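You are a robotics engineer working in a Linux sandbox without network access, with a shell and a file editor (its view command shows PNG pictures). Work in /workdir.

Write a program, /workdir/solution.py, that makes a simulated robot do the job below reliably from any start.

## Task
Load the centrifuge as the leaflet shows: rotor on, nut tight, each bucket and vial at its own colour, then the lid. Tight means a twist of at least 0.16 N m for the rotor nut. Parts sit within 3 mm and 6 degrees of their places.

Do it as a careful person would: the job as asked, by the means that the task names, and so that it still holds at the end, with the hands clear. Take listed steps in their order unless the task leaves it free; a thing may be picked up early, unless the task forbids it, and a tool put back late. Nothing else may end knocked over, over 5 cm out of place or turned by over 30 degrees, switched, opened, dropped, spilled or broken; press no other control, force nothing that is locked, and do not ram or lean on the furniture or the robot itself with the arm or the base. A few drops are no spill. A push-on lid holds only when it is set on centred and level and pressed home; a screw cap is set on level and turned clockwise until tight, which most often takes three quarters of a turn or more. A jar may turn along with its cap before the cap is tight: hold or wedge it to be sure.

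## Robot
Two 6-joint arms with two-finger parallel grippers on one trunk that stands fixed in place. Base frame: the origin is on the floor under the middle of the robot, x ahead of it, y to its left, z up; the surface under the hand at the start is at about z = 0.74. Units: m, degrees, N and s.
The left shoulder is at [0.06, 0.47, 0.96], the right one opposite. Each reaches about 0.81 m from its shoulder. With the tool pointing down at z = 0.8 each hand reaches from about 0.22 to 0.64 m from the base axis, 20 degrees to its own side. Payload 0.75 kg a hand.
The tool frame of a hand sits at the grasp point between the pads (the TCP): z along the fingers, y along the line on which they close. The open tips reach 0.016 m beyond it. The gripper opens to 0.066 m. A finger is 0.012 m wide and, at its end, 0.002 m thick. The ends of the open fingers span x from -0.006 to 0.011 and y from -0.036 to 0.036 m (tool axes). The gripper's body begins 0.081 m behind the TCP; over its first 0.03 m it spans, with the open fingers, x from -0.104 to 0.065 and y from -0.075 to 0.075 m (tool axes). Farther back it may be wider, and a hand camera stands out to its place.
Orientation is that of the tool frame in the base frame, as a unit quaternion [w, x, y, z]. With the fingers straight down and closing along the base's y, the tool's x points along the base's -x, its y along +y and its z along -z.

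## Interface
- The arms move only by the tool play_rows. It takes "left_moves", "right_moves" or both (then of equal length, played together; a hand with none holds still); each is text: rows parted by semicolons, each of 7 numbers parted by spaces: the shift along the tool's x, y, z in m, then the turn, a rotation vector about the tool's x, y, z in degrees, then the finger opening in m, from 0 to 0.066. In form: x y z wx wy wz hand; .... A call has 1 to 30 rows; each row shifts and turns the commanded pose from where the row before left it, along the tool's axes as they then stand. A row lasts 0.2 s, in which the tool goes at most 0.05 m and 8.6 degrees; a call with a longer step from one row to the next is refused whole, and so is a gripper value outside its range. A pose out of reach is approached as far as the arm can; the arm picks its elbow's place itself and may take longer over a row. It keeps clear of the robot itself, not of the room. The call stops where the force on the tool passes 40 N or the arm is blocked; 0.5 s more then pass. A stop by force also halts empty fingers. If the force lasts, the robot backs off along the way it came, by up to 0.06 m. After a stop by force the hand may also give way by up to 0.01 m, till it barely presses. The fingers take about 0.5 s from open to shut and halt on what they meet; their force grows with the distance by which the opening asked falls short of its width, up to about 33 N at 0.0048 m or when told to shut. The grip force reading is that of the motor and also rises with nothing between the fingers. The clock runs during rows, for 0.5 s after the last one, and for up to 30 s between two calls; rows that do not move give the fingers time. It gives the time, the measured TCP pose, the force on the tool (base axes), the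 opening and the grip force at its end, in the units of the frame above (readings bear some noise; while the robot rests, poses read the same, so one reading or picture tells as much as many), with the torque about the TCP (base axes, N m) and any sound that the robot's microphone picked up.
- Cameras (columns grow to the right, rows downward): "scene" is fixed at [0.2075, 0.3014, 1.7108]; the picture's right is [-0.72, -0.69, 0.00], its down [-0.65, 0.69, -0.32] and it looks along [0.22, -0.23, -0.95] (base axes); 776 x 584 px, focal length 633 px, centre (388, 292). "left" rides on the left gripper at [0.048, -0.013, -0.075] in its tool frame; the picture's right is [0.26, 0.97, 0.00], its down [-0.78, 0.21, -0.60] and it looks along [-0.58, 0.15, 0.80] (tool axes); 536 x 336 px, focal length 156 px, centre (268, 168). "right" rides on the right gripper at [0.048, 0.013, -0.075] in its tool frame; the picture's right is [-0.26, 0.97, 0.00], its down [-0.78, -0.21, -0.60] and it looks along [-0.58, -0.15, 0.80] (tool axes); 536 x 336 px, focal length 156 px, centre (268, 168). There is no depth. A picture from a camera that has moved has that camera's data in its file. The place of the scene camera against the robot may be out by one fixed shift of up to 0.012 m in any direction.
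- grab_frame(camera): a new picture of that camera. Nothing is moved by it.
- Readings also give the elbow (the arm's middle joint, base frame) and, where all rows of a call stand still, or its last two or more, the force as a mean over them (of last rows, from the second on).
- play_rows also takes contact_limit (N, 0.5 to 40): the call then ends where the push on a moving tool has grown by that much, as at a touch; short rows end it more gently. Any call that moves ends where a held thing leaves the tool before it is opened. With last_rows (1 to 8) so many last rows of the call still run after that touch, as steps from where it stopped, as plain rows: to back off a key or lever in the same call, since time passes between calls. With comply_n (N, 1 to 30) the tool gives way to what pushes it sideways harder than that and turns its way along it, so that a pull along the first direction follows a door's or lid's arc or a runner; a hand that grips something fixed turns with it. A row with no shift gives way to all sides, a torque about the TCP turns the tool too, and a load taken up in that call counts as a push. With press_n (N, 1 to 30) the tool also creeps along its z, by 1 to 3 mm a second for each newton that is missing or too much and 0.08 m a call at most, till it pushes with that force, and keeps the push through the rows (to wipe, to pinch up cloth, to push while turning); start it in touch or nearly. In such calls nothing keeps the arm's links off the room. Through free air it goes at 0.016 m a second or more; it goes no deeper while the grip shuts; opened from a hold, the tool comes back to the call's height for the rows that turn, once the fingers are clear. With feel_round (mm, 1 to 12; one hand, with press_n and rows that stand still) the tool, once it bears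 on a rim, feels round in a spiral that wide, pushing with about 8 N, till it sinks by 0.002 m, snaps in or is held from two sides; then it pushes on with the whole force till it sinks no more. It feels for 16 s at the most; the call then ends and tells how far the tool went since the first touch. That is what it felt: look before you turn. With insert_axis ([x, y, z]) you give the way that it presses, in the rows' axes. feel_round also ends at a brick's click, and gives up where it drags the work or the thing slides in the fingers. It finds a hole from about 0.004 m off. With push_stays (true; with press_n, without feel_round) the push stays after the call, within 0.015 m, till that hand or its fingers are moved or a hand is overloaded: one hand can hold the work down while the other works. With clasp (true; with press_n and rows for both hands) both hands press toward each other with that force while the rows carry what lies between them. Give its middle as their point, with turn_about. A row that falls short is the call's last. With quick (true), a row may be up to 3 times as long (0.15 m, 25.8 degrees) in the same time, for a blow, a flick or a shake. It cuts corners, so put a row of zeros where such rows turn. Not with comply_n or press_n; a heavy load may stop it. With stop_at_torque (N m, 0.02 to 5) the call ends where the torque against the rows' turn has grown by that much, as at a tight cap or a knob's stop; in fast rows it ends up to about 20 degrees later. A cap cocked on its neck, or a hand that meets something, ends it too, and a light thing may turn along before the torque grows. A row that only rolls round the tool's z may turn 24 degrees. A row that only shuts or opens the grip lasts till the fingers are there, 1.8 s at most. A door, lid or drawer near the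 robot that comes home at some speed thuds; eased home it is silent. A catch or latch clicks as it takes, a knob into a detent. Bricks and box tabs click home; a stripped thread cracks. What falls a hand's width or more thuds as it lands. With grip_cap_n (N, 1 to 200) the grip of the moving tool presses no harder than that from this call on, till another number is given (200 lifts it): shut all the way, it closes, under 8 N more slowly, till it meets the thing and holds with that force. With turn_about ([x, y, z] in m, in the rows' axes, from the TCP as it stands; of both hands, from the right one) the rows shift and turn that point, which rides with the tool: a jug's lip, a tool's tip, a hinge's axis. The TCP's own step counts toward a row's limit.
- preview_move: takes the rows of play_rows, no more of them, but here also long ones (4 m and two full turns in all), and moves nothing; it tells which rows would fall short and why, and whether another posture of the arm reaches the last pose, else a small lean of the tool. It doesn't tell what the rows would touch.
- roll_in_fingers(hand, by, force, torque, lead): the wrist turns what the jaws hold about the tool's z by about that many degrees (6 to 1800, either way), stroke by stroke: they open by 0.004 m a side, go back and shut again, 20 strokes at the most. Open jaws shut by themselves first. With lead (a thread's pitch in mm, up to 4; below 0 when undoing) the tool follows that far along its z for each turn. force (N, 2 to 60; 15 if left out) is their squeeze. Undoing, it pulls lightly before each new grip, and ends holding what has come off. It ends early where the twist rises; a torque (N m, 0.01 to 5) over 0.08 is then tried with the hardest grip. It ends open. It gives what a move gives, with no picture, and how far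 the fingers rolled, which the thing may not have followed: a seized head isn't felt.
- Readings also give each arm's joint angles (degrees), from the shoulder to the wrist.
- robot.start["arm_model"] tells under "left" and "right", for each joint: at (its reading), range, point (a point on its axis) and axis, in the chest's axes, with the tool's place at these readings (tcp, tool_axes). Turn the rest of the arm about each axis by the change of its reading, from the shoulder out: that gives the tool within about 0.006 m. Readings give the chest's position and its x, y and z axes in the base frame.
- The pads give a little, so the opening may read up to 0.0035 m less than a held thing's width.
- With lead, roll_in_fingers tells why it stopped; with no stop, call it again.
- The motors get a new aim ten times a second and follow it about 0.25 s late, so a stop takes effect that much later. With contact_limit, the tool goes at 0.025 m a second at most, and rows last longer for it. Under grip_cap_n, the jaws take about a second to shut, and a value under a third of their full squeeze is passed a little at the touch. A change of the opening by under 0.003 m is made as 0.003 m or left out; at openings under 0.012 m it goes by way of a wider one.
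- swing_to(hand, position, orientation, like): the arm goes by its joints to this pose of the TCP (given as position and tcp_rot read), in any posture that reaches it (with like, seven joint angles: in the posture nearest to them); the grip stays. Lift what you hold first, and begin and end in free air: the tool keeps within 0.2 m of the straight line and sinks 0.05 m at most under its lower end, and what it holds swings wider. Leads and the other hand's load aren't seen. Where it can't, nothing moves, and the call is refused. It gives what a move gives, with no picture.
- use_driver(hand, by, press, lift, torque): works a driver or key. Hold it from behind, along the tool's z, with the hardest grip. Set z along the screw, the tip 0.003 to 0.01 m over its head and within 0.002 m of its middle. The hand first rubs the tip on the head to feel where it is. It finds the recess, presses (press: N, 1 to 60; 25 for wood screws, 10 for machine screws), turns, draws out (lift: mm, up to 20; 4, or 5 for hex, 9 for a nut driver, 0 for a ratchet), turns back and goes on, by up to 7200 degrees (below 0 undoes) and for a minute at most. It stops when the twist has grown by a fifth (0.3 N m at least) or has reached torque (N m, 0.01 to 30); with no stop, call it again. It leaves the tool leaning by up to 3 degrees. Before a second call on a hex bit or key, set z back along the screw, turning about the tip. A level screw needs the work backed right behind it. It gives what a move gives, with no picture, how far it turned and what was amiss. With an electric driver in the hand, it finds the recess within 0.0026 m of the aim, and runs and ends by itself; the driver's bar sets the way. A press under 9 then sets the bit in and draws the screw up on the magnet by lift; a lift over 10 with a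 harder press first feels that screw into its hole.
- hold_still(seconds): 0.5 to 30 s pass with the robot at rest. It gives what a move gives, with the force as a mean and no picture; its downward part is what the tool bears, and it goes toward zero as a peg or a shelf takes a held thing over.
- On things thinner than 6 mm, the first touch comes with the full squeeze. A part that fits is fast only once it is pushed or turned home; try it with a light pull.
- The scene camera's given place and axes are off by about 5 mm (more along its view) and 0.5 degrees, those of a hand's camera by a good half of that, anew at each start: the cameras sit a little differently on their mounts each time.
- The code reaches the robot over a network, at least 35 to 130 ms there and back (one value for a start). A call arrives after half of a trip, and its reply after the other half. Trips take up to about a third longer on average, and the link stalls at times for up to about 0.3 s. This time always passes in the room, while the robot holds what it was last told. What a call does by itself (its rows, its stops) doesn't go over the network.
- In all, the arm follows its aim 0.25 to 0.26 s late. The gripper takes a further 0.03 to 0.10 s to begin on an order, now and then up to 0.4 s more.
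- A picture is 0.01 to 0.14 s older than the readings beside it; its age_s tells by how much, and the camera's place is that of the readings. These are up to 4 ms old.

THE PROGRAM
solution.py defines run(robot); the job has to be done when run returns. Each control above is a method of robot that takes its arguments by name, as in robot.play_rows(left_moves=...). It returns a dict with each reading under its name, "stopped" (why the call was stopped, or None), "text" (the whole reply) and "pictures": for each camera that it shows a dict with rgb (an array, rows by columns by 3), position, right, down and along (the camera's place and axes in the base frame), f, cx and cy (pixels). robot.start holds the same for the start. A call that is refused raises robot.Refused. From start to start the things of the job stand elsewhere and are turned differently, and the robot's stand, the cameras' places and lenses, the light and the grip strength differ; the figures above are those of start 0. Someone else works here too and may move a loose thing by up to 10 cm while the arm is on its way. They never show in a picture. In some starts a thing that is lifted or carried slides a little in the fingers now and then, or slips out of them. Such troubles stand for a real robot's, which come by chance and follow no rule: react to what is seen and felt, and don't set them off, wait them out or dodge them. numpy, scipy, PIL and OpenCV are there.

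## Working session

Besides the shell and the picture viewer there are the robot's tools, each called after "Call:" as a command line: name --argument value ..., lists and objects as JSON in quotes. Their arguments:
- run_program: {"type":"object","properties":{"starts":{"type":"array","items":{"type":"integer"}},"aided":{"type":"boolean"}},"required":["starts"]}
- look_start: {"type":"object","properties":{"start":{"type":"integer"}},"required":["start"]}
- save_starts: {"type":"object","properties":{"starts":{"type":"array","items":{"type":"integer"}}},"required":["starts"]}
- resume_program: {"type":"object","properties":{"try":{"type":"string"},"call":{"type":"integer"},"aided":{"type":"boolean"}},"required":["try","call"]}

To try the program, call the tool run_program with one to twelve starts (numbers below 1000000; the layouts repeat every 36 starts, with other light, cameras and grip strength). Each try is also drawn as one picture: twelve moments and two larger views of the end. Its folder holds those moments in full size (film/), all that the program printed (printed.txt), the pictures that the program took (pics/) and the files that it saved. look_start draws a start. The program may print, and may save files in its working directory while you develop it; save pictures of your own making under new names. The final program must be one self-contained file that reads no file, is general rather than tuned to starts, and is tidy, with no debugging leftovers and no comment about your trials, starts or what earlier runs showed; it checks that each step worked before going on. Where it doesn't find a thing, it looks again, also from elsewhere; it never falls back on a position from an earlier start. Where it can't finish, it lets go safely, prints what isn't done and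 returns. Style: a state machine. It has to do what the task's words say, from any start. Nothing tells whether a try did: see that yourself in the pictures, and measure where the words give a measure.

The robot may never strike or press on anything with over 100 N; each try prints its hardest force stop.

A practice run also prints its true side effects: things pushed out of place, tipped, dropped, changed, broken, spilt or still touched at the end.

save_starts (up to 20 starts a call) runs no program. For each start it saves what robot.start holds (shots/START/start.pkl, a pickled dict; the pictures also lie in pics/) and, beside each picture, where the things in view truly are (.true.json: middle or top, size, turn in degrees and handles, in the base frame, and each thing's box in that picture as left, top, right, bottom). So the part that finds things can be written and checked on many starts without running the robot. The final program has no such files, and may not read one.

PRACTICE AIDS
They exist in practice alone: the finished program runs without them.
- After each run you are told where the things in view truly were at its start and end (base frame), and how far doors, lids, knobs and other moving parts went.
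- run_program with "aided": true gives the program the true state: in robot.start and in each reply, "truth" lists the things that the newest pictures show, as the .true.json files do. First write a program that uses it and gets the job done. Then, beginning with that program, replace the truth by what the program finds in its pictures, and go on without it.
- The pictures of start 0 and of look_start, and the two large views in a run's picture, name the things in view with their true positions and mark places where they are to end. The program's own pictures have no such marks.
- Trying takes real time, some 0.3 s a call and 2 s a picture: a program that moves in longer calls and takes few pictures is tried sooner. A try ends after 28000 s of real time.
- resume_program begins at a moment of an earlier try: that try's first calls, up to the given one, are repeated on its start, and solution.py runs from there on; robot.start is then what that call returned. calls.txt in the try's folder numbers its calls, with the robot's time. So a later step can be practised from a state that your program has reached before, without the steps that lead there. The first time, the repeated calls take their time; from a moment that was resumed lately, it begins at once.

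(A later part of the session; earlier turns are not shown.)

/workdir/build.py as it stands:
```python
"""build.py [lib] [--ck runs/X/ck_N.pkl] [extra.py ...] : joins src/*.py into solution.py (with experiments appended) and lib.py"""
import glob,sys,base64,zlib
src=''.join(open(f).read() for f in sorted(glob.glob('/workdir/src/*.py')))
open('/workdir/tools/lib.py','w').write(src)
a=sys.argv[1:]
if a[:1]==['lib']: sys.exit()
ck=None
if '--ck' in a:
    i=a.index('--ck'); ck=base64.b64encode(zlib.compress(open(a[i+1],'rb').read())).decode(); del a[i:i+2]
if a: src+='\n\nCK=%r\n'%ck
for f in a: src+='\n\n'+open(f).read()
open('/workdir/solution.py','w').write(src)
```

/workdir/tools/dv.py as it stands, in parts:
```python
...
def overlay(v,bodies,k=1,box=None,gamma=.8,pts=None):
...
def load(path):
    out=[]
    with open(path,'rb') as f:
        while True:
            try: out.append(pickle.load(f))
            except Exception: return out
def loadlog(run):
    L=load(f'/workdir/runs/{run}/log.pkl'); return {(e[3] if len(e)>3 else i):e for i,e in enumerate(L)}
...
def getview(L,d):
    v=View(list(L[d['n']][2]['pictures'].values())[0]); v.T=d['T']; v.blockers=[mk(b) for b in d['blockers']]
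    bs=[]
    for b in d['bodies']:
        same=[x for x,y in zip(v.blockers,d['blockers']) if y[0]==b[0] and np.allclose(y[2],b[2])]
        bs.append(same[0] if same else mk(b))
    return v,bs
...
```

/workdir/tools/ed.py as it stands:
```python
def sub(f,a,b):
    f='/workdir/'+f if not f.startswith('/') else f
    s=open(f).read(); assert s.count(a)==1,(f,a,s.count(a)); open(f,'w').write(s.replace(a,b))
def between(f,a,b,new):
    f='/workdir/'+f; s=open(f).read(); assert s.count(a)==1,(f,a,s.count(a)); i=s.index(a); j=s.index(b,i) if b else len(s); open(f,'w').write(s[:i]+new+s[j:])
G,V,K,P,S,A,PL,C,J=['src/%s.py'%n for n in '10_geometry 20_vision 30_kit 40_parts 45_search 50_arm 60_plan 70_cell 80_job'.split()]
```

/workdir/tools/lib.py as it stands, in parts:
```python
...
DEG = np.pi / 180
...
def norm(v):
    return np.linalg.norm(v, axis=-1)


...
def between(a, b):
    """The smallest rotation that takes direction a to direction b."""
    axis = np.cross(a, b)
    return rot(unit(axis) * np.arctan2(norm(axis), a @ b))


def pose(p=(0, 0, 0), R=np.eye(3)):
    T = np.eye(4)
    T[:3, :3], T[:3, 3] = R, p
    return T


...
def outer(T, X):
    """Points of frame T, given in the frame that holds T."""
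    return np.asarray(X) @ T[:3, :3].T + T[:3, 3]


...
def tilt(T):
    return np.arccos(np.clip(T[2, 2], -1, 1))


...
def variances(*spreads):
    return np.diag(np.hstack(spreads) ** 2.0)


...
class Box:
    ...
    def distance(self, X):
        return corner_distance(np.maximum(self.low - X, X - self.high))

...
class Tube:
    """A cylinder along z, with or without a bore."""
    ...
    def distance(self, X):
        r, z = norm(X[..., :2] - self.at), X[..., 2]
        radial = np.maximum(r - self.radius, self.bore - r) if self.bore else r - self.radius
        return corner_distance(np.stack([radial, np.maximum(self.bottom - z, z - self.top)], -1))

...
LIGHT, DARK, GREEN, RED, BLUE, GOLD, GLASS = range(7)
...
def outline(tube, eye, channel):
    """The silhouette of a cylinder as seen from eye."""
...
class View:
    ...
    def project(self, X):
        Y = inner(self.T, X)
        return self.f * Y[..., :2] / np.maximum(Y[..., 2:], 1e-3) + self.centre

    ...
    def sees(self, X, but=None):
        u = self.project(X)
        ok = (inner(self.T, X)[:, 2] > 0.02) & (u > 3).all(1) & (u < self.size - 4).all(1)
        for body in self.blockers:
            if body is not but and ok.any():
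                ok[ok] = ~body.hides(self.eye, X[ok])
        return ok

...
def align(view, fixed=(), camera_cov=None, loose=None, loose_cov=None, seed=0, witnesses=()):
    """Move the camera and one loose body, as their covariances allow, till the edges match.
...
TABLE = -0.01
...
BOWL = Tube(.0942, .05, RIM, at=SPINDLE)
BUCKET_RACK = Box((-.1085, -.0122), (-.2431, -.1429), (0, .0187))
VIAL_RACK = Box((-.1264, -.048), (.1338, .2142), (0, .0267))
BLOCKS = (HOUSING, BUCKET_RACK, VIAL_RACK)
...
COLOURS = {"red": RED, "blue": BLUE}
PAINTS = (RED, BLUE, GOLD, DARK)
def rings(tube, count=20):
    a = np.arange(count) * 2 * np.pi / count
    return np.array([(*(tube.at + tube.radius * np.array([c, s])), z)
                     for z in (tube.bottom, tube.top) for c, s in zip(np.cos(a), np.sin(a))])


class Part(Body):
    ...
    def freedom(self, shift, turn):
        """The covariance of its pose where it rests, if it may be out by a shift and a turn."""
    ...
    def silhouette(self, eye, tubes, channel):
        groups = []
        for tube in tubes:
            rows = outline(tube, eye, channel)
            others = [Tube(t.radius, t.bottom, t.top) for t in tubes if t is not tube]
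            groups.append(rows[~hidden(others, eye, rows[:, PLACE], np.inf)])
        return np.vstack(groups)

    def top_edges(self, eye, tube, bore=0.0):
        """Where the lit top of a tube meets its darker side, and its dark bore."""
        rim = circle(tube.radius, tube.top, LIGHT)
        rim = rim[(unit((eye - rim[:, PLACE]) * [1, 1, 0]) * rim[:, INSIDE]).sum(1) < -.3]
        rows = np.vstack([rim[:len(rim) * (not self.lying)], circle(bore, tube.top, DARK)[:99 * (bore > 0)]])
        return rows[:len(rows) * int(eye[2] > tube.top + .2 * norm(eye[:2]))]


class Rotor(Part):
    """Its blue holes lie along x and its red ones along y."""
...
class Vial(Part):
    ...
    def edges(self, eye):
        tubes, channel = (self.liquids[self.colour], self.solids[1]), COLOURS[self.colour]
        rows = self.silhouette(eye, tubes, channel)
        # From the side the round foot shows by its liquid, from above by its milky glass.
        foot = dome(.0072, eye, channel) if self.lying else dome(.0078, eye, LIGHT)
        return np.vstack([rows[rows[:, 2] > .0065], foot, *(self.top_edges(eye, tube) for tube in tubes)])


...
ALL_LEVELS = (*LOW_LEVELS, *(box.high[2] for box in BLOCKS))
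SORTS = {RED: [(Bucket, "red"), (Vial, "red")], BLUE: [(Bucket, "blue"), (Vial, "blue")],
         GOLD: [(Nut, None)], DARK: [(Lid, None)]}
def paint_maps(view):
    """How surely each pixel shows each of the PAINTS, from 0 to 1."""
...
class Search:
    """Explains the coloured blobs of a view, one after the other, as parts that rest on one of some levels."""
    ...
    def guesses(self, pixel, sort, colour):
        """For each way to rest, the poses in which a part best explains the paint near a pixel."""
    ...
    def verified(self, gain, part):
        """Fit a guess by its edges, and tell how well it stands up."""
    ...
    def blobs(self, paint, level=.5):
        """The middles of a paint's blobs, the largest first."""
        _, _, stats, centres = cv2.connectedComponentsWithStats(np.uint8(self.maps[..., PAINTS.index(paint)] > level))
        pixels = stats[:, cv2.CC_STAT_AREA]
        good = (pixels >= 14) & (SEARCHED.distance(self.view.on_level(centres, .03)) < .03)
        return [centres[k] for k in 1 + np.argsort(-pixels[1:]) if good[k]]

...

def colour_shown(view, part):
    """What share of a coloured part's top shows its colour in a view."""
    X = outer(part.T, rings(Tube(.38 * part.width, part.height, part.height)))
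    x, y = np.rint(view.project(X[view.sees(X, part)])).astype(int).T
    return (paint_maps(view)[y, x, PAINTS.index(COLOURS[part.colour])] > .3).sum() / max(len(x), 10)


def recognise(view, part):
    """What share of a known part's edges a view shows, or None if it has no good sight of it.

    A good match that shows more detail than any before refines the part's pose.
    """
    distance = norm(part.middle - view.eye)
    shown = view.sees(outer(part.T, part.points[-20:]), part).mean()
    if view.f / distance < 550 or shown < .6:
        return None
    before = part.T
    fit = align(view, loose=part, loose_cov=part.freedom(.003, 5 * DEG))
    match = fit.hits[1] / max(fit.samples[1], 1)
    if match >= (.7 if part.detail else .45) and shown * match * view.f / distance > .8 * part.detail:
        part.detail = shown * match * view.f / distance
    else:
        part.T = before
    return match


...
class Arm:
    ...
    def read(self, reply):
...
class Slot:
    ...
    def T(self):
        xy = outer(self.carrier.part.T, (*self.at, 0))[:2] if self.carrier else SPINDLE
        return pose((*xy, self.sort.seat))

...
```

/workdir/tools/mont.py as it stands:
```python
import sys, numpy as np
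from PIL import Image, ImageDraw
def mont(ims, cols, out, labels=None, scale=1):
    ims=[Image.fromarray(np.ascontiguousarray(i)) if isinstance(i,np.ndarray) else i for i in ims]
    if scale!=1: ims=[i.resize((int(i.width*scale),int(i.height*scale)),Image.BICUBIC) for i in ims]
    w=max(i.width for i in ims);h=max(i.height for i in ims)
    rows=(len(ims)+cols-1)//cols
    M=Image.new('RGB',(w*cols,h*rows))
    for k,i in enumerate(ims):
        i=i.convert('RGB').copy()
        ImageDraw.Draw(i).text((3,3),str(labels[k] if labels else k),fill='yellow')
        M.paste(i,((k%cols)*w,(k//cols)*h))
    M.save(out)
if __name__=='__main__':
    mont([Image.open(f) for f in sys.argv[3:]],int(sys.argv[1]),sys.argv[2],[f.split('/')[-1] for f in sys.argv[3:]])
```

View /workdir/view/a.png

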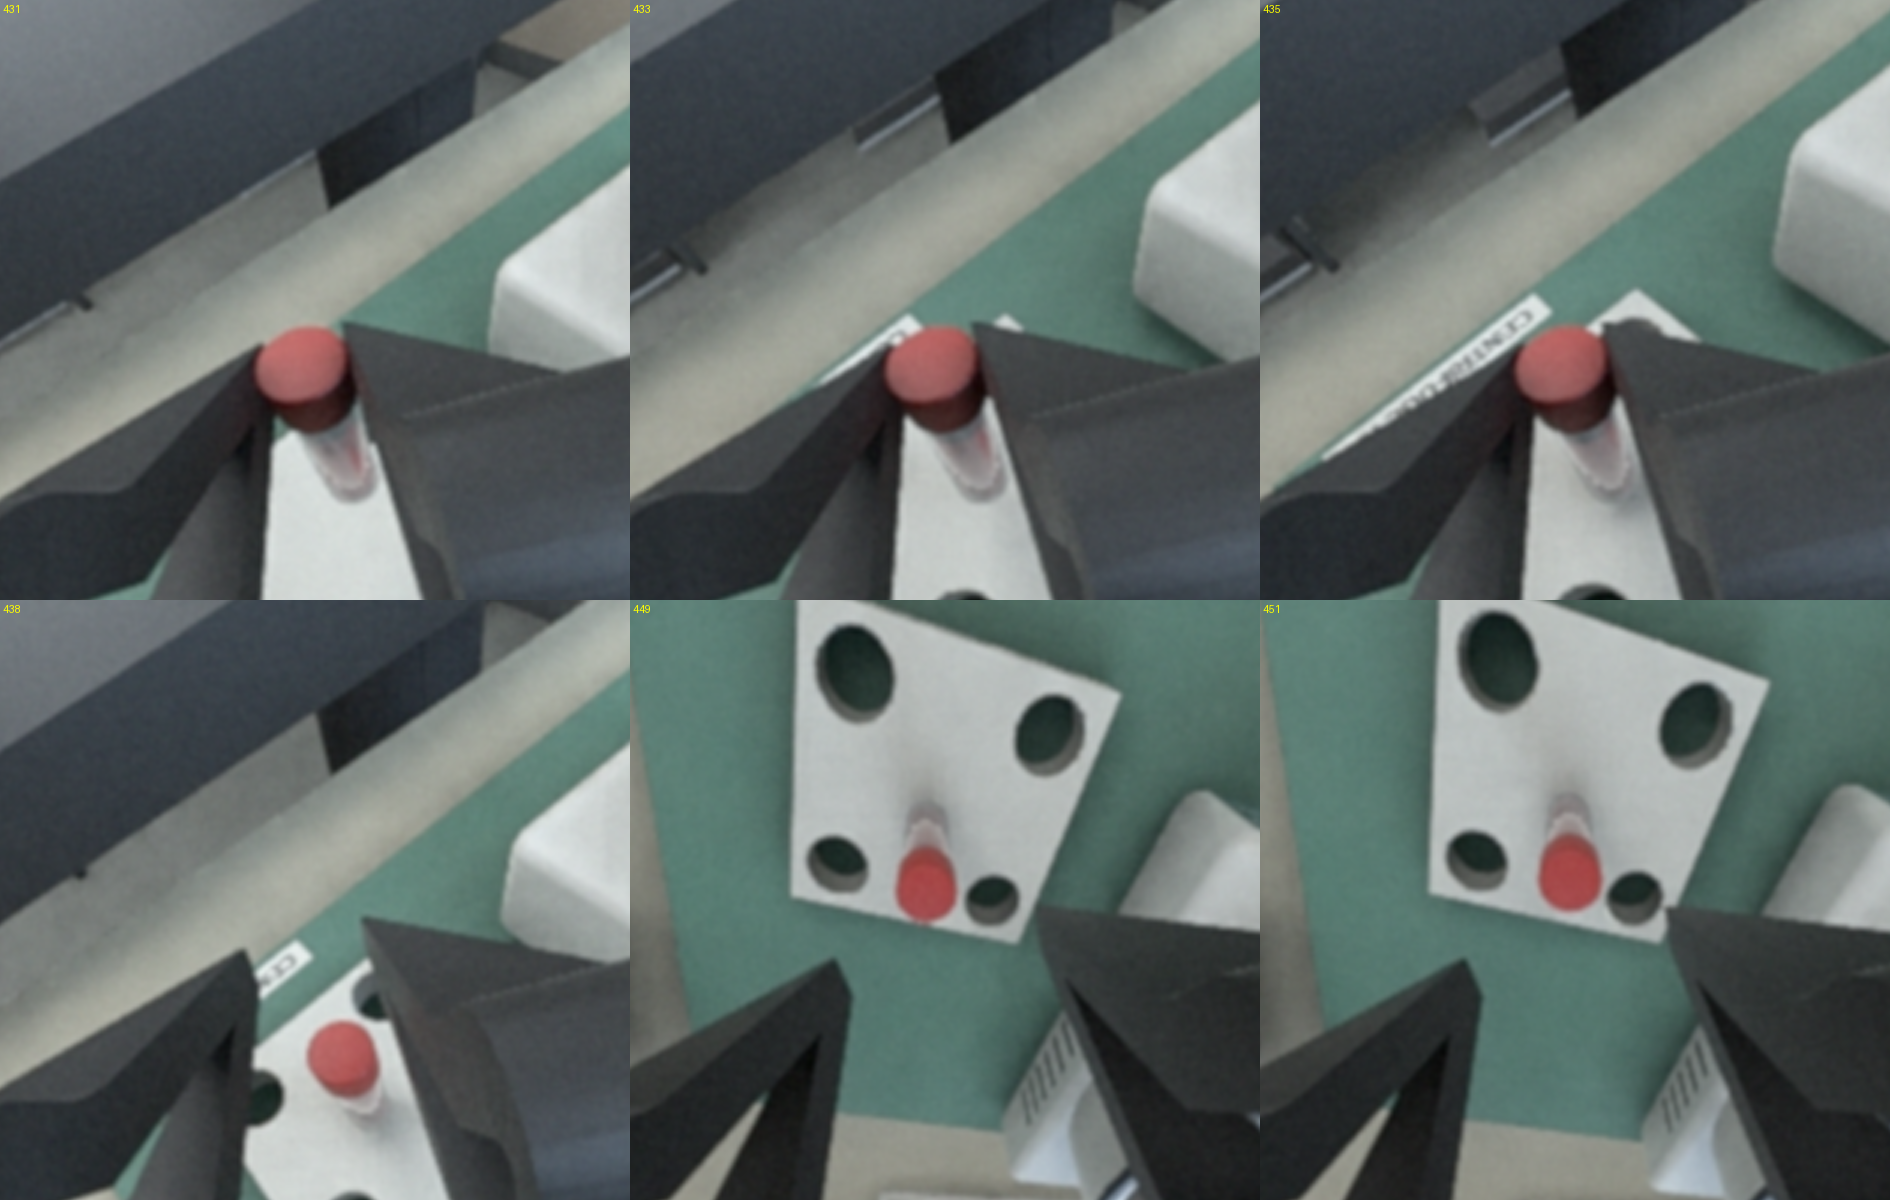

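```bash
cd /workdir/tools; cat ../src/20_vision.py
```

```text
# ---------------------------------------------------------------- pictures and edges

LIGHT, DARK, GREEN, RED, BLUE, GOLD, GLASS = range(7)
CHANNELS = np.float32([[1 / 3, 1 / 3, 1 / 3], [-1 / 3, -1 / 3, -1 / 3], [-1.3, 1, -.2],
                       [1, -.7, -.3], [-.8, -.2, 1], [.7, .3, -1], [0, -2, 2]])

# One row for each sample of an edge: its place, the step to the next sample along the
# edge, a direction to the side where its channel is higher, and that channel.
PLACE, ALONG, INSIDE, CHANNEL = slice(0, 3), slice(3, 6), slice(6, 9), 9


def edge_rows(X, along, inside, channel):
    return np.hstack([*np.broadcast_arrays(X, along, inside), np.full((len(X), 1), channel)])


def line(a, b, inside, channel, spacing=0.003):
    a, b = np.array(a, float), np.array(b, float)
    n = max(int(norm(b - a) / spacing), 2)
    return edge_rows(a + (np.arange(n)[:, None] + .5) / n * (b - a), (b - a) / n, inside, channel)


def circle(radius, z, channel, at=(0, 0), within=True):
    """A level circle whose channel is higher within it, or else round it."""
    n = int(np.clip(radius * 2 * np.pi / 0.0015, 16, 150))
    a = (np.arange(n) + .5) * 2 * np.pi / n
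    out = np.c_[np.cos(a), np.sin(a), 0 * a]
    return edge_rows(radius * out + [*at, z], np.cross(EZ, out) * radius * 2 * np.pi / n,
                     -out if within else out, channel)


def rectangle(xs, ys, z, channel, spacing=0.003):
    corners = np.array([(xs[i], ys[j], z) for i, j in ((0, 0), (1, 0), (1, 1), (0, 1))])
    return np.vstack([line(a, b, np.cross(EZ, unit(b - a)), channel, spacing)
                      for a, b in zip(corners, np.roll(corners, -1, 0))])


def outline(tube, eye, channel):
    """The silhouette of a cylinder as seen from eye."""
    rows = []
    for z, face_seen in ((tube.bottom, eye[2] < tube.bottom), (tube.top, eye[2] > tube.top)):
        ring = circle(tube.radius, z, channel)
        side_seen = ((eye - ring[:, PLACE]) * ring[:, INSIDE]).sum(1) < 0
        rows.append(ring[side_seen != face_seen])
    if norm(eye[:2]) > tube.radius:
        for side in (-1, 1):
            a = np.arctan2(eye[1], eye[0]) + side * np.arccos(tube.radius / norm(eye[:2]))
            x, y = tube.radius * np.cos(a), tube.radius * np.sin(a)
            rows.append(line((x, y, tube.bottom), (x, y, tube.top), EZ, channel, 0.0015))
    rows = np.vstack(rows)
    rows[:, INSIDE] = unit([0, 0, (tube.bottom + tube.top) / 2] - rows[:, PLACE])
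    return rows


def placed(T, rows):
    R = T[:3, :3].T
    return np.c_[outer(T, rows[:, PLACE]), rows[:, ALONG] @ R, rows[:, INSIDE] @ R, rows[:, CHANNEL]]


def dome(radius, eye, channel):
    """The silhouette of the lower half of a ball that rests on the origin."""
    towards = eye - EZ * radius
    share = radius / norm(towards)
    rows = placed(pose(EZ * radius + towards * share ** 2, between(EZ, unit(towards))),
                  circle(radius * np.sqrt(max(1 - share ** 2, 0)), 0, channel))
    return rows[rows[:, 2] < radius]


def hidden(solids, eye, X, reach=1.0):
    out = np.zeros(len(X), bool)
    for solid in solids:
        out |= solid.hides(eye, X, reach)
    return out


class Body:
    """Something with a pose, solids that block the view, and edges to look for."""
    solids = ()

    def __init__(self, T):
        self.T = T

    def hides(self, eye, X):
        return hidden(self.solids, inner(self.T, eye), inner(self.T, X))

    def distance(self, X):
        X = inner(self.T, X)
        return np.min([solid.distance(X) for solid in self.solids], 0)


class View:
    """A picture, with the pose T of its camera and the bodies that may block its view."""

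    def __init__(self, picture):
        rgb = np.float32(picture["rgb"])
        u, _, v = np.linalg.svd(np.c_[picture["right"], picture["down"], picture["along"]])
        self.given = pose(picture["position"], u @ v)
        self.T, self.blockers = self.given, []
        self.f, self.centre = picture["f"], np.array([picture["cx"], picture["cy"]]) - .5
        self.size = np.array(rgb.shape[1::-1])
        self.rgb = cv2.GaussianBlur(rgb, (0, 0), .6) * np.float32(np.clip(160 / np.percentile(rgb, 90), .7, 1.8))

    @property
    def eye(self):
        return self.T[:3, 3]

    def project(self, X):
        Y = inner(self.T, X)
        return self.f * Y[..., :2] / np.maximum(Y[..., 2:], 1e-3) + self.centre

    def on_level(self, pixels, z):
        """Where the rays through pixels meet the level z."""
        flat = (pixels - self.centre) / self.f
        rays = np.concatenate([flat, np.ones_like(flat[..., :1])], -1) @ self.T[:3, :3].T
        return self.eye + rays * (z - self.eye[2]) / np.minimum(rays[..., 2:], -1e-3)

    def sees(self, X, but=None):
        u = self.project(X)
        ok = (inner(self.T, X)[:, 2] > 0.02) & (u > 3).all(1) & (u < self.size - 4).all(1)
        for body in self.blockers:
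            if body is not but and ok.any():
                ok[ok] = ~body.hides(self.eye, X[ok])
        return ok

    def edges_of(self, body):
        """The body's edge samples that this view should show, some pixels apart."""
        rows = placed(body.T, body.edges(inner(body.T, self.eye)))
        rows = rows[self.sees(rows[:, PLACE] + .003 * unit(self.eye - rows[:, PLACE]), body)]
        length = norm(self.project(rows[:, PLACE] + rows[:, ALONG]) - self.project(rows[:, PLACE]))
        return rows[np.diff(np.cumsum(np.minimum(length / body.sample_pixels, 1)) // 1, prepend=0) > 0]

    def normals(self, rows):
        """Pixels of edge samples, their normals there, and the pixels gained per metre of shift."""
        X = rows[:, PLACE]
        u = self.project(X)
        tangent = unit(self.project(X + .01 * rows[:, ALONG]) - u)
        n = tangent[:, ::-1] * [1, -1]
        n *= np.where(((self.project(X + 1e-4 * rows[:, INSIDE]) - u) * n).sum(1) < 0, -1, 1)[:, None]
        gain = np.c_[n * self.f, -(n * (u - self.centre)).sum(1)] / inner(self.T, X)[:, 2:]
        return u, n, gain @ self.T[:3, :3].T

    def rises(self, rows, u, n, offsets):
        """How steeply each sample's channel rises at all but the outermost offsets along its normal."""
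        colours = 0
        for aside in (-1, 0, 1):
            at = (u + aside * n[:, ::-1] * [1, -1])[:, None] + offsets[:, None] * n[:, None]
            colours = colours + cv2.remap(self.rgb, np.float32(at), None, cv2.INTER_CUBIC, None, cv2.BORDER_REPLICATE) / 3
        slopes, channel = colours[:, 2:] - colours[:, :-2], rows[:, CHANNEL].astype(int)
        rises = np.einsum("ijk,ik->ij", slopes, CHANNELS[channel])
        # Colour is blurred more than brightness, so brightness sharpens a colour's edge.
        return rises + (channel > DARK)[:, None] * np.clip(rises / 5, 0, 1) * abs(slopes.mean(2))


class Edges:
    """The edge samples that some views should show of some bodies; sights are pairs of the two."""

    def __init__(self, sights):
        self.groups, self.bodies, self.places, self.gain = [], [], np.zeros((0, 3)), np.zeros((0, 3))
        for view, body in sights:
            rows = view.edges_of(body)
            if len(rows):
                u, n, gain = view.normals(rows)
                self.groups.append((view, body, rows, u, n))
                self.bodies += [body] * len(rows)
                self.places, self.gain = np.vstack([self.places, rows[:, PLACE]]), np.vstack([self.gain, gain])

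    def rises(self, reach):
        """Offsets in pixels across the edges, and the rises there in units of the faintest that counts."""
        offsets = np.arange(-np.ceil(reach) - 1, np.ceil(reach) + 1.1, .5)
        return offsets[1:-1], np.vstack([view.rises(*samples, offsets) / body.faint for view, body, *samples in self.groups])

    def nearest(self, reach):
        """For each sample, the offset of the best edge close by, and how far it can be trusted."""
        offsets, rises = self.rises(reach)
        k = np.argmax((rises * np.exp(-.5 * (offsets / reach) ** 2))[:, 1:-1], 1) + 1
        before, peak, after = (rises[np.arange(len(k)), k + d] for d in (-1, 0, 1))
        error = offsets[k] + np.clip(.25 * (before - after) / np.minimum(before - 2 * peak + after, -1e-6), -.5, .5)
        return error, np.clip(peak - .7, 0, 1) * (peak > .9 * np.maximum(before, after))


Fit = namedtuple("Fit", "step cov hits samples")


def lever(gain, arm):
    return np.c_[gain, np.cross(arm, gain)]


def best_guess(J, offsets, rises, cov, random):
    """The step, about as large as cov allows, that brings most samples onto rising edges."""
    peaks = np.float32(np.clip(rises / 3, 0, 1) * (rises >= np.maximum(np.roll(rises, 1, 1), np.roll(rises, -1, 1))))
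    root = np.linalg.cholesky(cov)
    A = J @ root
    scatter, index = np.eye(len(cov)), np.arange(len(J))
    seeds = np.zeros((1, len(cov)))
    for turn in range(7):
        blur = max(np.sqrt(np.median((A @ scatter * A).sum(1))) / (5 if turn == 0 else 3), .7)
        reach = np.arange(-int(6 * blur), int(6 * blur) + 1)
        near = np.max([np.roll(peaks, k, 1) * np.exp(-k * k / (8 * blur ** 2)) for k in reach[::max(int(blur), 1)]], 0)
        near[:, [0, -1]] = 0
        count = 2500 if turn == 0 else 600
        tries = np.vstack([seeds, seeds[random.integers(len(seeds), size=count)]
                           + random.normal(size=(count, len(cov))) @ np.linalg.cholesky(scatter).T])
        bins = np.clip(np.rint((tries @ A.T - offsets[0]) * 2).astype(int), 0, len(offsets) - 1)
        score = near[index, bins].sum(1) - (tries ** 2).sum(1) * (.2 + len(J) / 400)
        seeds = tries[np.argsort(-score)[:12]]
        scatter = np.linalg.inv(np.eye(len(cov)) + A.T @ A / len(J) / blur ** 2 * 1.5) * .6
    return root @ seeds[0]


def align(view, fixed=(), camera_cov=None, loose=None, loose_cov=None, seed=0, witnesses=()):
    """Move the camera and one loose body, as their covariances allow, till the edges match.

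    If the camera is fixed, the loose body may also be matched in other views, the witnesses.
    The result's step and cov hold six numbers for the camera, then six for the body;
    hits and samples count the edge samples of the fixed bodies, then of the loose one.
    """
    prior = np.zeros((12, 12))
    if camera_cov is not None:
        prior[:6, :6] = camera_cov
    if loose:
        prior[6:, 6:] = loose_cov
    # The unknowns are counted in standard deviations along the directions that are free.
    sizes, directions = np.linalg.eigh(prior)
    modes = directions[:, sizes > 1e-12] * np.sqrt(sizes[sizes > 1e-12])
    sights = [(view, body) for body in fixed] + [(other, loose) for other in (view, *witnesses) if loose]
    first = [view.T, loose.T if loose else None]
    weight = cov = np.eye(modes.shape[1])
    step, random = np.zeros(len(cov)), np.random.default_rng(seed)
    hits = samples = (0, 0)
    for stage in ("search", "search", 3.0, 2.0, 1.5, 1.5):
        edges = Edges(sights)
        if len(edges.places) < 5:
            break
        mine = np.array([body is loose for body in edges.bodies])
        J = np.c_[-lever(edges.gain, edges.places - view.eye), np.zeros((len(mine), 6))]
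        if loose:
            J[mine, 6:] = lever(edges.gain, edges.places - loose.T[:3, 3])[mine]
        J = J @ modes
        if stage == "search":
            spread = np.sqrt(np.percentile((J @ cov * J).sum(1), 75))
            if spread > 1.0:
                some = slice(None, None, len(J) // 350 + 1)
                offsets, rises = edges.rises(min(3 * spread + 2, 60))
                step = step + best_guess(J[some], offsets, rises[some], cov, random)
            cov = np.linalg.inv(weight + J.T @ J / len(J) / max(spread / 2, 1) ** 2)
        else:
            error, trust = edges.nearest(stage)
            change = 0 * step
            for _ in range(6):
                w = trust / (1 + ((error - J @ change) / (stage / 3)) ** 2) ** 2 / .8 ** 2
                cov = np.linalg.inv(weight + J.T @ (J * w[:, None]))
                change = cov @ (J.T @ (w * error) - step)
            step = step + change
            good = (trust > .3) & (abs(error - J @ change) < .8)
            hits, samples = ((good & ~mine).sum(), (good & mine).sum()), ((~mine).sum(), mine.sum())
        view.T = nudged(first[0], modes[:6] @ step)
        if loose:
            loose.T = nudged(first[1], modes[6:] @ step)
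    return Fit(modes @ step, modes @ cov @ modes.T, hits, samples)


def locate(view, landmarks, camera_cov, loose=None, loose_cov=None):
    """Align a view, from several random beginnings if it may be far out; None if it does not match."""
    moved = [view, *([loose] if loose else [])]
    first, best = [thing.T for thing in moved], (0, None, [thing.T for thing in moved])
    for seed in range(30 if np.trace(camera_cov[:3, :3]) > .008 ** 2 else 1):
        fit = align(view, landmarks, camera_cov, loose, loose_cov, seed)
        share = fit.hits[0] / fit.samples[0] if fit.samples[0] >= 30 else .35
        if share >= (.35 if norm(fit.step[:3]) < .007 else .5) and share > best[0]:
            best = share, fit, [thing.T for thing in moved]
        for thing, T in zip(moved, first):
            thing.T = T
        if best[0] > .7:
            break
    for thing, T in zip(moved, best[2]):
        thing.T = T
    return best[1]
```

```bash
cd /workdir/tools; cat > e2.py <<'E'
from dv import *
run='031_start559'
L=loadlog(run); V={d['n']:d for d in load(f'/workdir/runs/{run}/views.pkl')}
ims=[]
for n in (438,449,451,459):
    v,bs=getview(L,V[n]); kit=[b for b in v.blockers if isinstance(b,Kit)][0]
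    v.blockers=[b for b in v.blockers if not isinstance(b,Part)]
    p=Vial(pose((-.0573,-.194,.0187)),'red')
    f=align(v,loose=p,loose_cov=p.freedom(.002,3*DEG)); print(n,'true fit',f.hits,f.samples,p.T[:3,3]*1000,tilt(p.T)/DEG)
    ims.append(overlay(v,[p],5,(215,80,330,190)))
    S=Search(v,kit,[],ALL_LEVELS)
    for px in S.blobs(RED)[:2]:
        gs=[g for s in SORTS[RED] for g in S.guesses(px,*s)]
        for g in sorted(gs,key=lambda g:-g[0])[:8]:
            m0=g[1].middle; sc=S.verified(*g); print('   ',px.round(),'%.0f'%g[0],g[1],(m0*1000).round(),(g[1].middle*1000).round(),'t%.0f'%(tilt(g[1].T)/DEG),'%.0f'%sc,'d%.0f'%g[1].detail)
mont(ims,4,'/workdir/view/a.png')
E
python e2.py
```

```text
438 true fit (np.int64(0), np.int64(36)) (np.int64(0), np.int64(72)) [ -55.91 -194.54   18.7 ] 0.0
    [274. 173.] 371 red vial [ -64. -193.   30.] [ -65. -191.   30.] t0 0 d293
    [274. 173.] 368 red vial [ -55. -194.   49.] [ -56. -195.   49.] t0 53 d532
    [274. 173.] 278 red vial [ -99. -191.   28.] [ -99. -189.   28.] t87 0 d150
    [274. 173.] 275 red bucket [ -68. -177.   32.] [ -68. -177.   32.] t83 0 d242
    [274. 173.] 269 red bucket [ -64. -180.   32.] [ -64. -180.   32.] t83 0 d222
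    [274. 173.] 267 red bucket [ -71. -178.   32.] [ -72. -178.   32.] t83 0 d0
    [274. 173.] 266 red vial [ -96. -199.   28.] [ -97. -200.   28.] t87 0 d84
    [274. 173.] 263 red bucket [ -67. -180.   32.] [ -68. -180.   33.] t83 0 d0
449 true fit (np.int64(0), np.int64(37)) (np.int64(0), np.int64(74)) [ -56.03 -195.64   18.7 ] 0.0
    [258. 114.] 335 red vial [ -57. -196.   49.] [ -56. -196.   49.] t0 0 d458
    [258. 114.] 330 red vial [ -47. -193.   30.] [ -47. -192.   30.] t0 0 d321
    [258. 114.] 244 red vial [ -13. -199.   28.] [ -12. -199.   28.] t86 0 d153
    [258. 114.] 233 red vial [ -54. -191.   28.] [ -53. -193.   28.] t87 0 d125
    [258. 114.] 225 red vial [ -52. -198.   28.] [ -54. -196.   27.] t89 0 d147
    [258. 114.] 215 red vial [ -54. -183.   28.] [ -53. -184.   28.] t88 0 d128
    [258. 114.] 212 red vial [ -48. -205.   28.] [ -48. -205.   28.] t88 0 d137
    [258. 114.] 176 red bucket [ -50. -194.   42.] [ -52. -190.   42.] t0 0 d155
451 true fit (np.int64(0), np.int64(35)) (np.int64(0), np.int64(75)) [ -56.99 -195.55   18.7 ] 0.0
    [263. 111.] 360 red vial [ -57. -195.   49.] [ -57. -196.   49.] t0 0 d438
    [263. 111.] 359 red vial [ -48. -193.   30.] [ -48. -194.   30.] t0 0 d346
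    [263. 111.] 277 red vial [ -14. -190.   28.] [ -13. -191.   28.] t88 0 d152
    [263. 111.] 258 red vial [ -16. -200.   28.] [ -15. -199.   28.] t87 0 d139
    [263. 111.] 237 red vial [ -56. -197.   28.] [ -56. -197.   27.] t89 0 d182
    [263. 111.] 234 red vial [ -57. -191.   28.] [ -57. -192.   28.] t88 0 d133
    [263. 111.] 224 red vial [ -52. -204.   28.] [ -52. -203.   28.] t88 0 d134
    [263. 111.] 188 red bucket [ -50. -195.   42.] [ -50. -193.   42.] t0 0 d190
459 true fit (np.int64(0), np.int64(37)) (np.int64(0), np.int64(81)) [ -57.09 -195.5    18.7 ] 0.0
    [271. 107.] 489 red vial [ -56. -195.   49.] [ -57. -196.   49.] t0 0 d485
    [271. 107.] 460 red vial [ -48. -194.   30.] [ -48. -192.   30.] t0 0 d319
    [271. 107.] 359 red vial [ -13. -192.   28.] [ -13. -192.   28.] t87 0 d164
    [271. 107.] 337 red vial [ -16. -201.   28.] [ -15. -200.   28.] t86 0 d151
    [271. 107.] 301 red vial [ -54. -198.   28.] [ -56. -197.   27.] t90 0 d155
    [271. 107.] 296 red vial [ -56. -191.   28.] [ -56. -193.   27.] t88 0 d170
    [271. 107.] 283 red vial [ -51. -205.   28.] [ -51. -204.   28.] t88 0 d132
    [271. 107.] 264 red bucket [ -51. -194.   42.] [ -49. -194.   42.] t0 0 d222
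```

View /workdir/view/a.png

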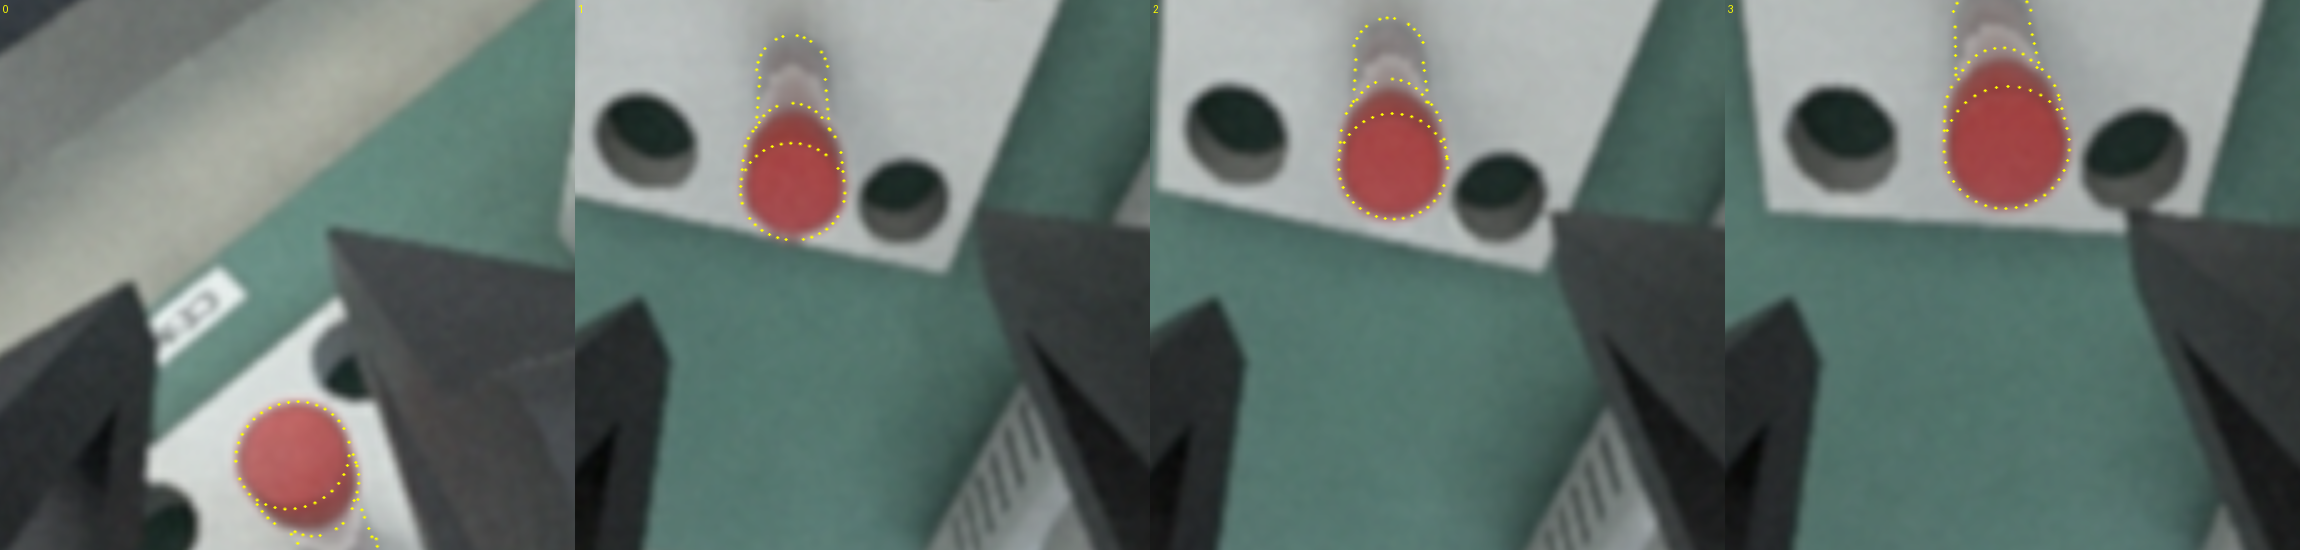

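```bash
cd /workdir/tools; cat > e3.py <<'E'
from dv import *
import glob,re,os
from multiprocessing import Pool
def one(run):
    out=[]
    tr=open(f'/workdir/runs/{run}/trace.txt').read().split('\n')
    L=loadlog(run); V={d['n']:d for d in load(f'/workdir/runs/{run}/views.pkl')}
    for i,l in enumerate(tr):
        if not re.match(r' *\d+ == (review|check)',l): continue
        nx=[m for m in tr[i+1:i+4] if ' look' in m]
        if not nx: continue
        n=int(nx[0].split()[0])
        if n not in V: continue
        v,bs=getview(L,V[n]); rot_=[b for b in v.blockers if isinstance(b,Rotor) and b.T[2,3]>.08]
        if not rot_ or any(isinstance(b,Lid) and b.T[2,3]>.08 for b in v.blockers): continue
        for col,at in Rotor.holes:
            xy=outer(rot_[0].T,(*at,0))[:2]
            here=[b for b in v.blockers if isinstance(b,(Bucket,Vial)) and norm(b.T[:2,3]-xy)<.01 and b.T[2,3]>.05]
            for k,sort in enumerate((Bucket,Vial)):
                if len(here) not in (k,k+1): continue
                full=len(here)==k+1
                p=[b for b in here if isinstance(b,sort)][0] if full else sort(pose((*xy,sort.seat)),col)
                T0=p.T
                f=align(v,loose=p,loose_cov=p.freedom(.0015,3*DEG)+variances(0,0,p.proud/4,0,0,0))
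                if f.samples[1]>=25:
                    X=outer(p.T,rings(Tube(.33*p.width,p.height,p.height))); x,y=np.rint(v.project(X[v.sees(X,p)])).astype(int).T
                    lv=v.rgb[y,x].max(1) if len(x) else np.zeros(1)
                    out.append((run,n,'review' in l,sort.kind,col,full,f.hits[1]/f.samples[1],colour_shown(v,p),(p.T[2,3]-sort.seat)*1000,norm(p.T[:2,3]-xy)*1000,np.percentile(lv,20)))
                p.T=T0
    return out
runs=[os.path.basename(r) for r in sorted(glob.glob('/workdir/runs/03[01]_*'))]
R=sum(Pool(2).map(one,runs),[]); pickle.dump(R,open('/tmp/R.pkl','wb'))
for kind in('bucket','vial'):
  for col in('red','blue'):
    for full in(0,1):
      for rev in (1,0):
        A=np.array([r[6:] for r in R if r[3]==kind and r[4]==col and r[5]==full and r[2]==rev])
        if len(A): print(kind,col,'full' if full else 'EMPTY','rev' if rev else 'chk',len(A),'pass',((A[:,0]>.55)&(A[:,1]>.85)).sum(),'share',np.percentile(A[:,0],[2,50,98]),'col',np.percentile(A[:,1],[2,50,98]),'dz',np.percentile(A[:,2],[2,50,98]),'lv',np.percentile(A[:,4],[2,50,98]))
E
time python e3.py
```

```text
bucket red EMPTY rev 58 pass 0 share [0.09 0.42 0.62] col [0.   0.3  0.55] dz [-3.97 -1.81  1.43] lv [22.93 35.15 94.74]
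bucket red EMPTY chk 153 pass 1 share [0.07 0.44 0.56] col [0.06 0.4  0.7 ] dz [-3.94 -1.7   0.98] lv [20.55 30.47 74.98]
bucket red full rev 28 pass 24 share [0.69 0.95 1.  ] col [0.58 1.   1.  ] dz [-0.59  0.65  2.72] lv [105.31 124.62 140.6 ]
bucket red full chk 171 pass 169 share [0.61 0.81 0.98] col [0.97 1.   1.  ] dz [-1.29 -0.32  1.61] lv [ 99.29 126.27 150.61]
bucket blue EMPTY rev 57 pass 1 share [0.06 0.34 0.58] col [0.06 0.4  0.94] dz [-3.49 -1.26  0.55] lv [ 15.65  31.16 110.27]
bucket blue EMPTY chk 134 pass 6 share [0.13 0.39 0.64] col [0.13 0.45 0.95] dz [-4.45 -1.95  0.27] lv [ 12.81  27.45 100.8 ]
bucket blue full rev 25 pass 18 share [0.33 0.87 0.94] col [0.6 1.  1. ] dz [-0.75 -0.19  0.56] lv [ 54.53 115.58 136.06]
bucket blue full chk 143 pass 140 share [0.6  0.82 1.  ] col [0.86 1.   1.  ] dz [-0.99 -0.03  1.33] lv [ 92.56 121.93 149.58]
vial red EMPTY rev 28 pass 0 share [0.05 0.22 0.39] col [0. 0. 1.] dz [-1.85  0.14  2.05] lv [ 21.49  62.3  259.67]
vial red EMPTY chk 165 pass 0 share [0.02 0.16 0.36] col [0.   0.35 1.  ] dz [-2.33 -0.07  1.96] lv [ 30.39  75.51 195.  ]
vial red full rev 45 pass 40 share [0.59 0.83 1.  ] col [0.35 1.   1.  ] dz [-1.01  1.13  2.26] lv [135.85 164.37 203.75]
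vial red full chk 94 pass 92 share [0.65 0.8  0.98] col [0.83 1.   1.  ] dz [-1.32  1.04  2.35] lv [134.4  161.88 200.97]
vial blue EMPTY rev 26 pass 0 share [0.07 0.22 0.42] col [0.  0.1 1. ] dz [-1.63 -0.1   1.39] lv [ 30.84  62.25 132.17]
vial blue EMPTY chk 133 pass 0 share [0.01 0.14 0.35] col [0.   0.35 1.  ] dz [-2.06  0.11  2.57] lv [ 22.9   72.3  142.84]
vial blue full rev 50 pass 48 share [0.63 0.87 0.97] col [0.78 1.   1.  ] dz [-0.17  1.16  2.06] lv [129.58 170.11 202.47]
vial blue full chk 83 pass 81 share [0.71 0.82 0.98] col [0.82 1.   1.  ] dz [-0.27  0.99  2.71] lv [125.07 164.71 214.76]
real	0m47.055s
user	1m26.837s
sys	0m3.784s
```

```bash
cd /workdir/tools; cat > e1.py <<'E'
from ed import *
between(S,'def colour_shown(','def recognise(','''def colour_shown(view, part):
    """What share of a part's top shows bright in its colour, as an empty hole does not; None without a good sight."""
    X = outer(part.T, rings(Tube(.38 * part.width, part.height, part.height)))
    x, y = np.rint(view.project(X[view.sees(X, part)])).astype(int).T
    if not part.colour or len(x) < 10:
        return None
    coloured = paint_maps(view)[y, x, PAINTS.index(COLOURS[part.colour])] > .3
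    return np.mean(coloured & (view.rgb[y, x].max(1) > 70))


''')
sub(K,"(-.1429), (0, .0187))" if False else "(-.2431, -.1429), (0, .0187))","(-.2431, -.1429), (TABLE, .0187))")
sub(K,"(.1338, .2142), (0, .0267))","(.1338, .2142), (TABLE, .0267))")
sub(P,'''        rows = self.silhouette(eye, tubes, channel)
        # From the side''','''        if not self.lying and any(abs(box.high[2] - self.T[2, 3]) < .004 and box.distance(self.T[:3, 3] / (1, 1, 2)) < 0
                                  for box in BLOCKS):
            # On a white top nothing but the cap stands out.
            return np.vstack([outline(tubes[1], eye, channel), self.top_edges(eye, tubes[1])])
        rows = self.silhouette(eye, tubes, channel)
        # From the side''')
E
cp lib.py lib_old.py; python e1.py; cd ..; python build.py exp/harness.py; cd tools; sed -i 's/colour_shown(v,p),/(lambda c:.7 if c is None else c)(colour_shown(v,p)),/' e3.py; python e3.py; python e2.py | grep -v " 0 d"
```

```text
bucket red EMPTY rev 58 pass 0 share [0.09 0.42 0.62] col [0.   0.3  0.54] dz [-3.97 -1.81  1.43] lv [22.93 35.15 94.74]
bucket red EMPTY chk 153 pass 1 share [0.07 0.44 0.56] col [0.06 0.4  0.7 ] dz [-3.94 -1.7   0.98] lv [20.55 30.47 74.98]
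bucket red full rev 28 pass 24 share [0.69 0.95 1.  ] col [0.58 1.   1.  ] dz [-0.59  0.65  2.72] lv [105.31 124.62 140.6 ]
bucket red full chk 171 pass 169 share [0.61 0.81 0.98] col [0.97 1.   1.  ] dz [-1.29 -0.32  1.61] lv [ 99.29 126.27 150.61]
bucket blue EMPTY rev 57 pass 0 share [0.06 0.34 0.58] col [0.06 0.38 0.65] dz [-3.49 -1.26  0.55] lv [ 15.65  31.16 110.27]
bucket blue EMPTY chk 134 pass 6 share [0.13 0.39 0.64] col [0.13 0.45 0.94] dz [-4.45 -1.95  0.27] lv [ 12.81  27.45 100.8 ]
bucket blue full rev 25 pass 18 share [0.33 0.87 0.94] col [0.32 1.   1.  ] dz [-0.75 -0.19  0.56] lv [ 54.53 115.58 136.06]
bucket blue full chk 143 pass 140 share [0.6  0.82 1.  ] col [0.86 1.   1.  ] dz [-0.99 -0.03  1.33] lv [ 92.56 121.93 149.58]
vial red EMPTY rev 28 pass 0 share [0.05 0.22 0.39] col [0.  0.  0.7] dz [-1.85  0.14  2.05] lv [ 21.49  62.3  259.67]
vial red EMPTY chk 165 pass 0 share [0.02 0.16 0.36] col [0.  0.3 0.8] dz [-2.33 -0.07  1.96] lv [ 30.39  75.51 195.  ]
vial red full rev 45 pass 40 share [0.59 0.83 1.  ] col [0.35 1.   1.  ] dz [-1.01  1.13  2.26] lv [135.85 164.37 203.75]
vial red full chk 94 pass 92 share [0.65 0.8  0.98] col [0.83 1.   1.  ] dz [-1.32  1.04  2.35] lv [134.4  161.88 200.97]
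vial blue EMPTY rev 26 pass 0 share [0.07 0.22 0.42] col [0.   0.1  0.88] dz [-1.63 -0.1   1.39] lv [ 30.84  62.25 132.17]
vial blue EMPTY chk 133 pass 0 share [0.01 0.14 0.35] col [0.   0.35 0.75] dz [-2.06  0.11  2.57] lv [ 22.9   72.3  142.84]
vial blue full rev 50 pass 48 share [0.63 0.87 0.97] col [0.78 1.   1.  ] dz [-0.17  1.16  2.06] lv [129.58 170.11 202.47]
vial blue full chk 83 pass 81 share [0.71 0.82 0.98] col [0.82 1.   1.  ] dz [-0.27  0.99  2.71] lv [125.07 164.71 214.76]
438 true fit (np.int64(0), np.int64(43)) (np.int64(0), np.int64(52)) [ -55.99 -194.51   18.7 ] 0.0
    [274. 173.] 368 red vial [ -55. -194.   49.] [ -56. -195.   49.] t0 74 d860
449 true fit (np.int64(0), np.int64(38)) (np.int64(0), np.int64(49)) [ -56.07 -195.58   18.7 ] 0.0
    [258. 114.] 335 red vial [ -57. -196.   49.] [ -56. -196.   49.] t0 68 d730
451 true fit (np.int64(0), np.int64(38)) (np.int64(0), np.int64(51)) [ -56.41 -195.25   18.7 ] 0.0
    [263. 111.] 360 red vial [ -57. -195.   49.] [ -56. -195.   49.] t0 71 d758
459 true fit (np.int64(0), np.int64(40)) (np.int64(0), np.int64(56)) [ -56.59 -195.14   18.7 ] 0.0
    [271. 107.] 489 red vial [ -56. -195.   49.] [ -57. -195.   49.] t0 75 d768
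```

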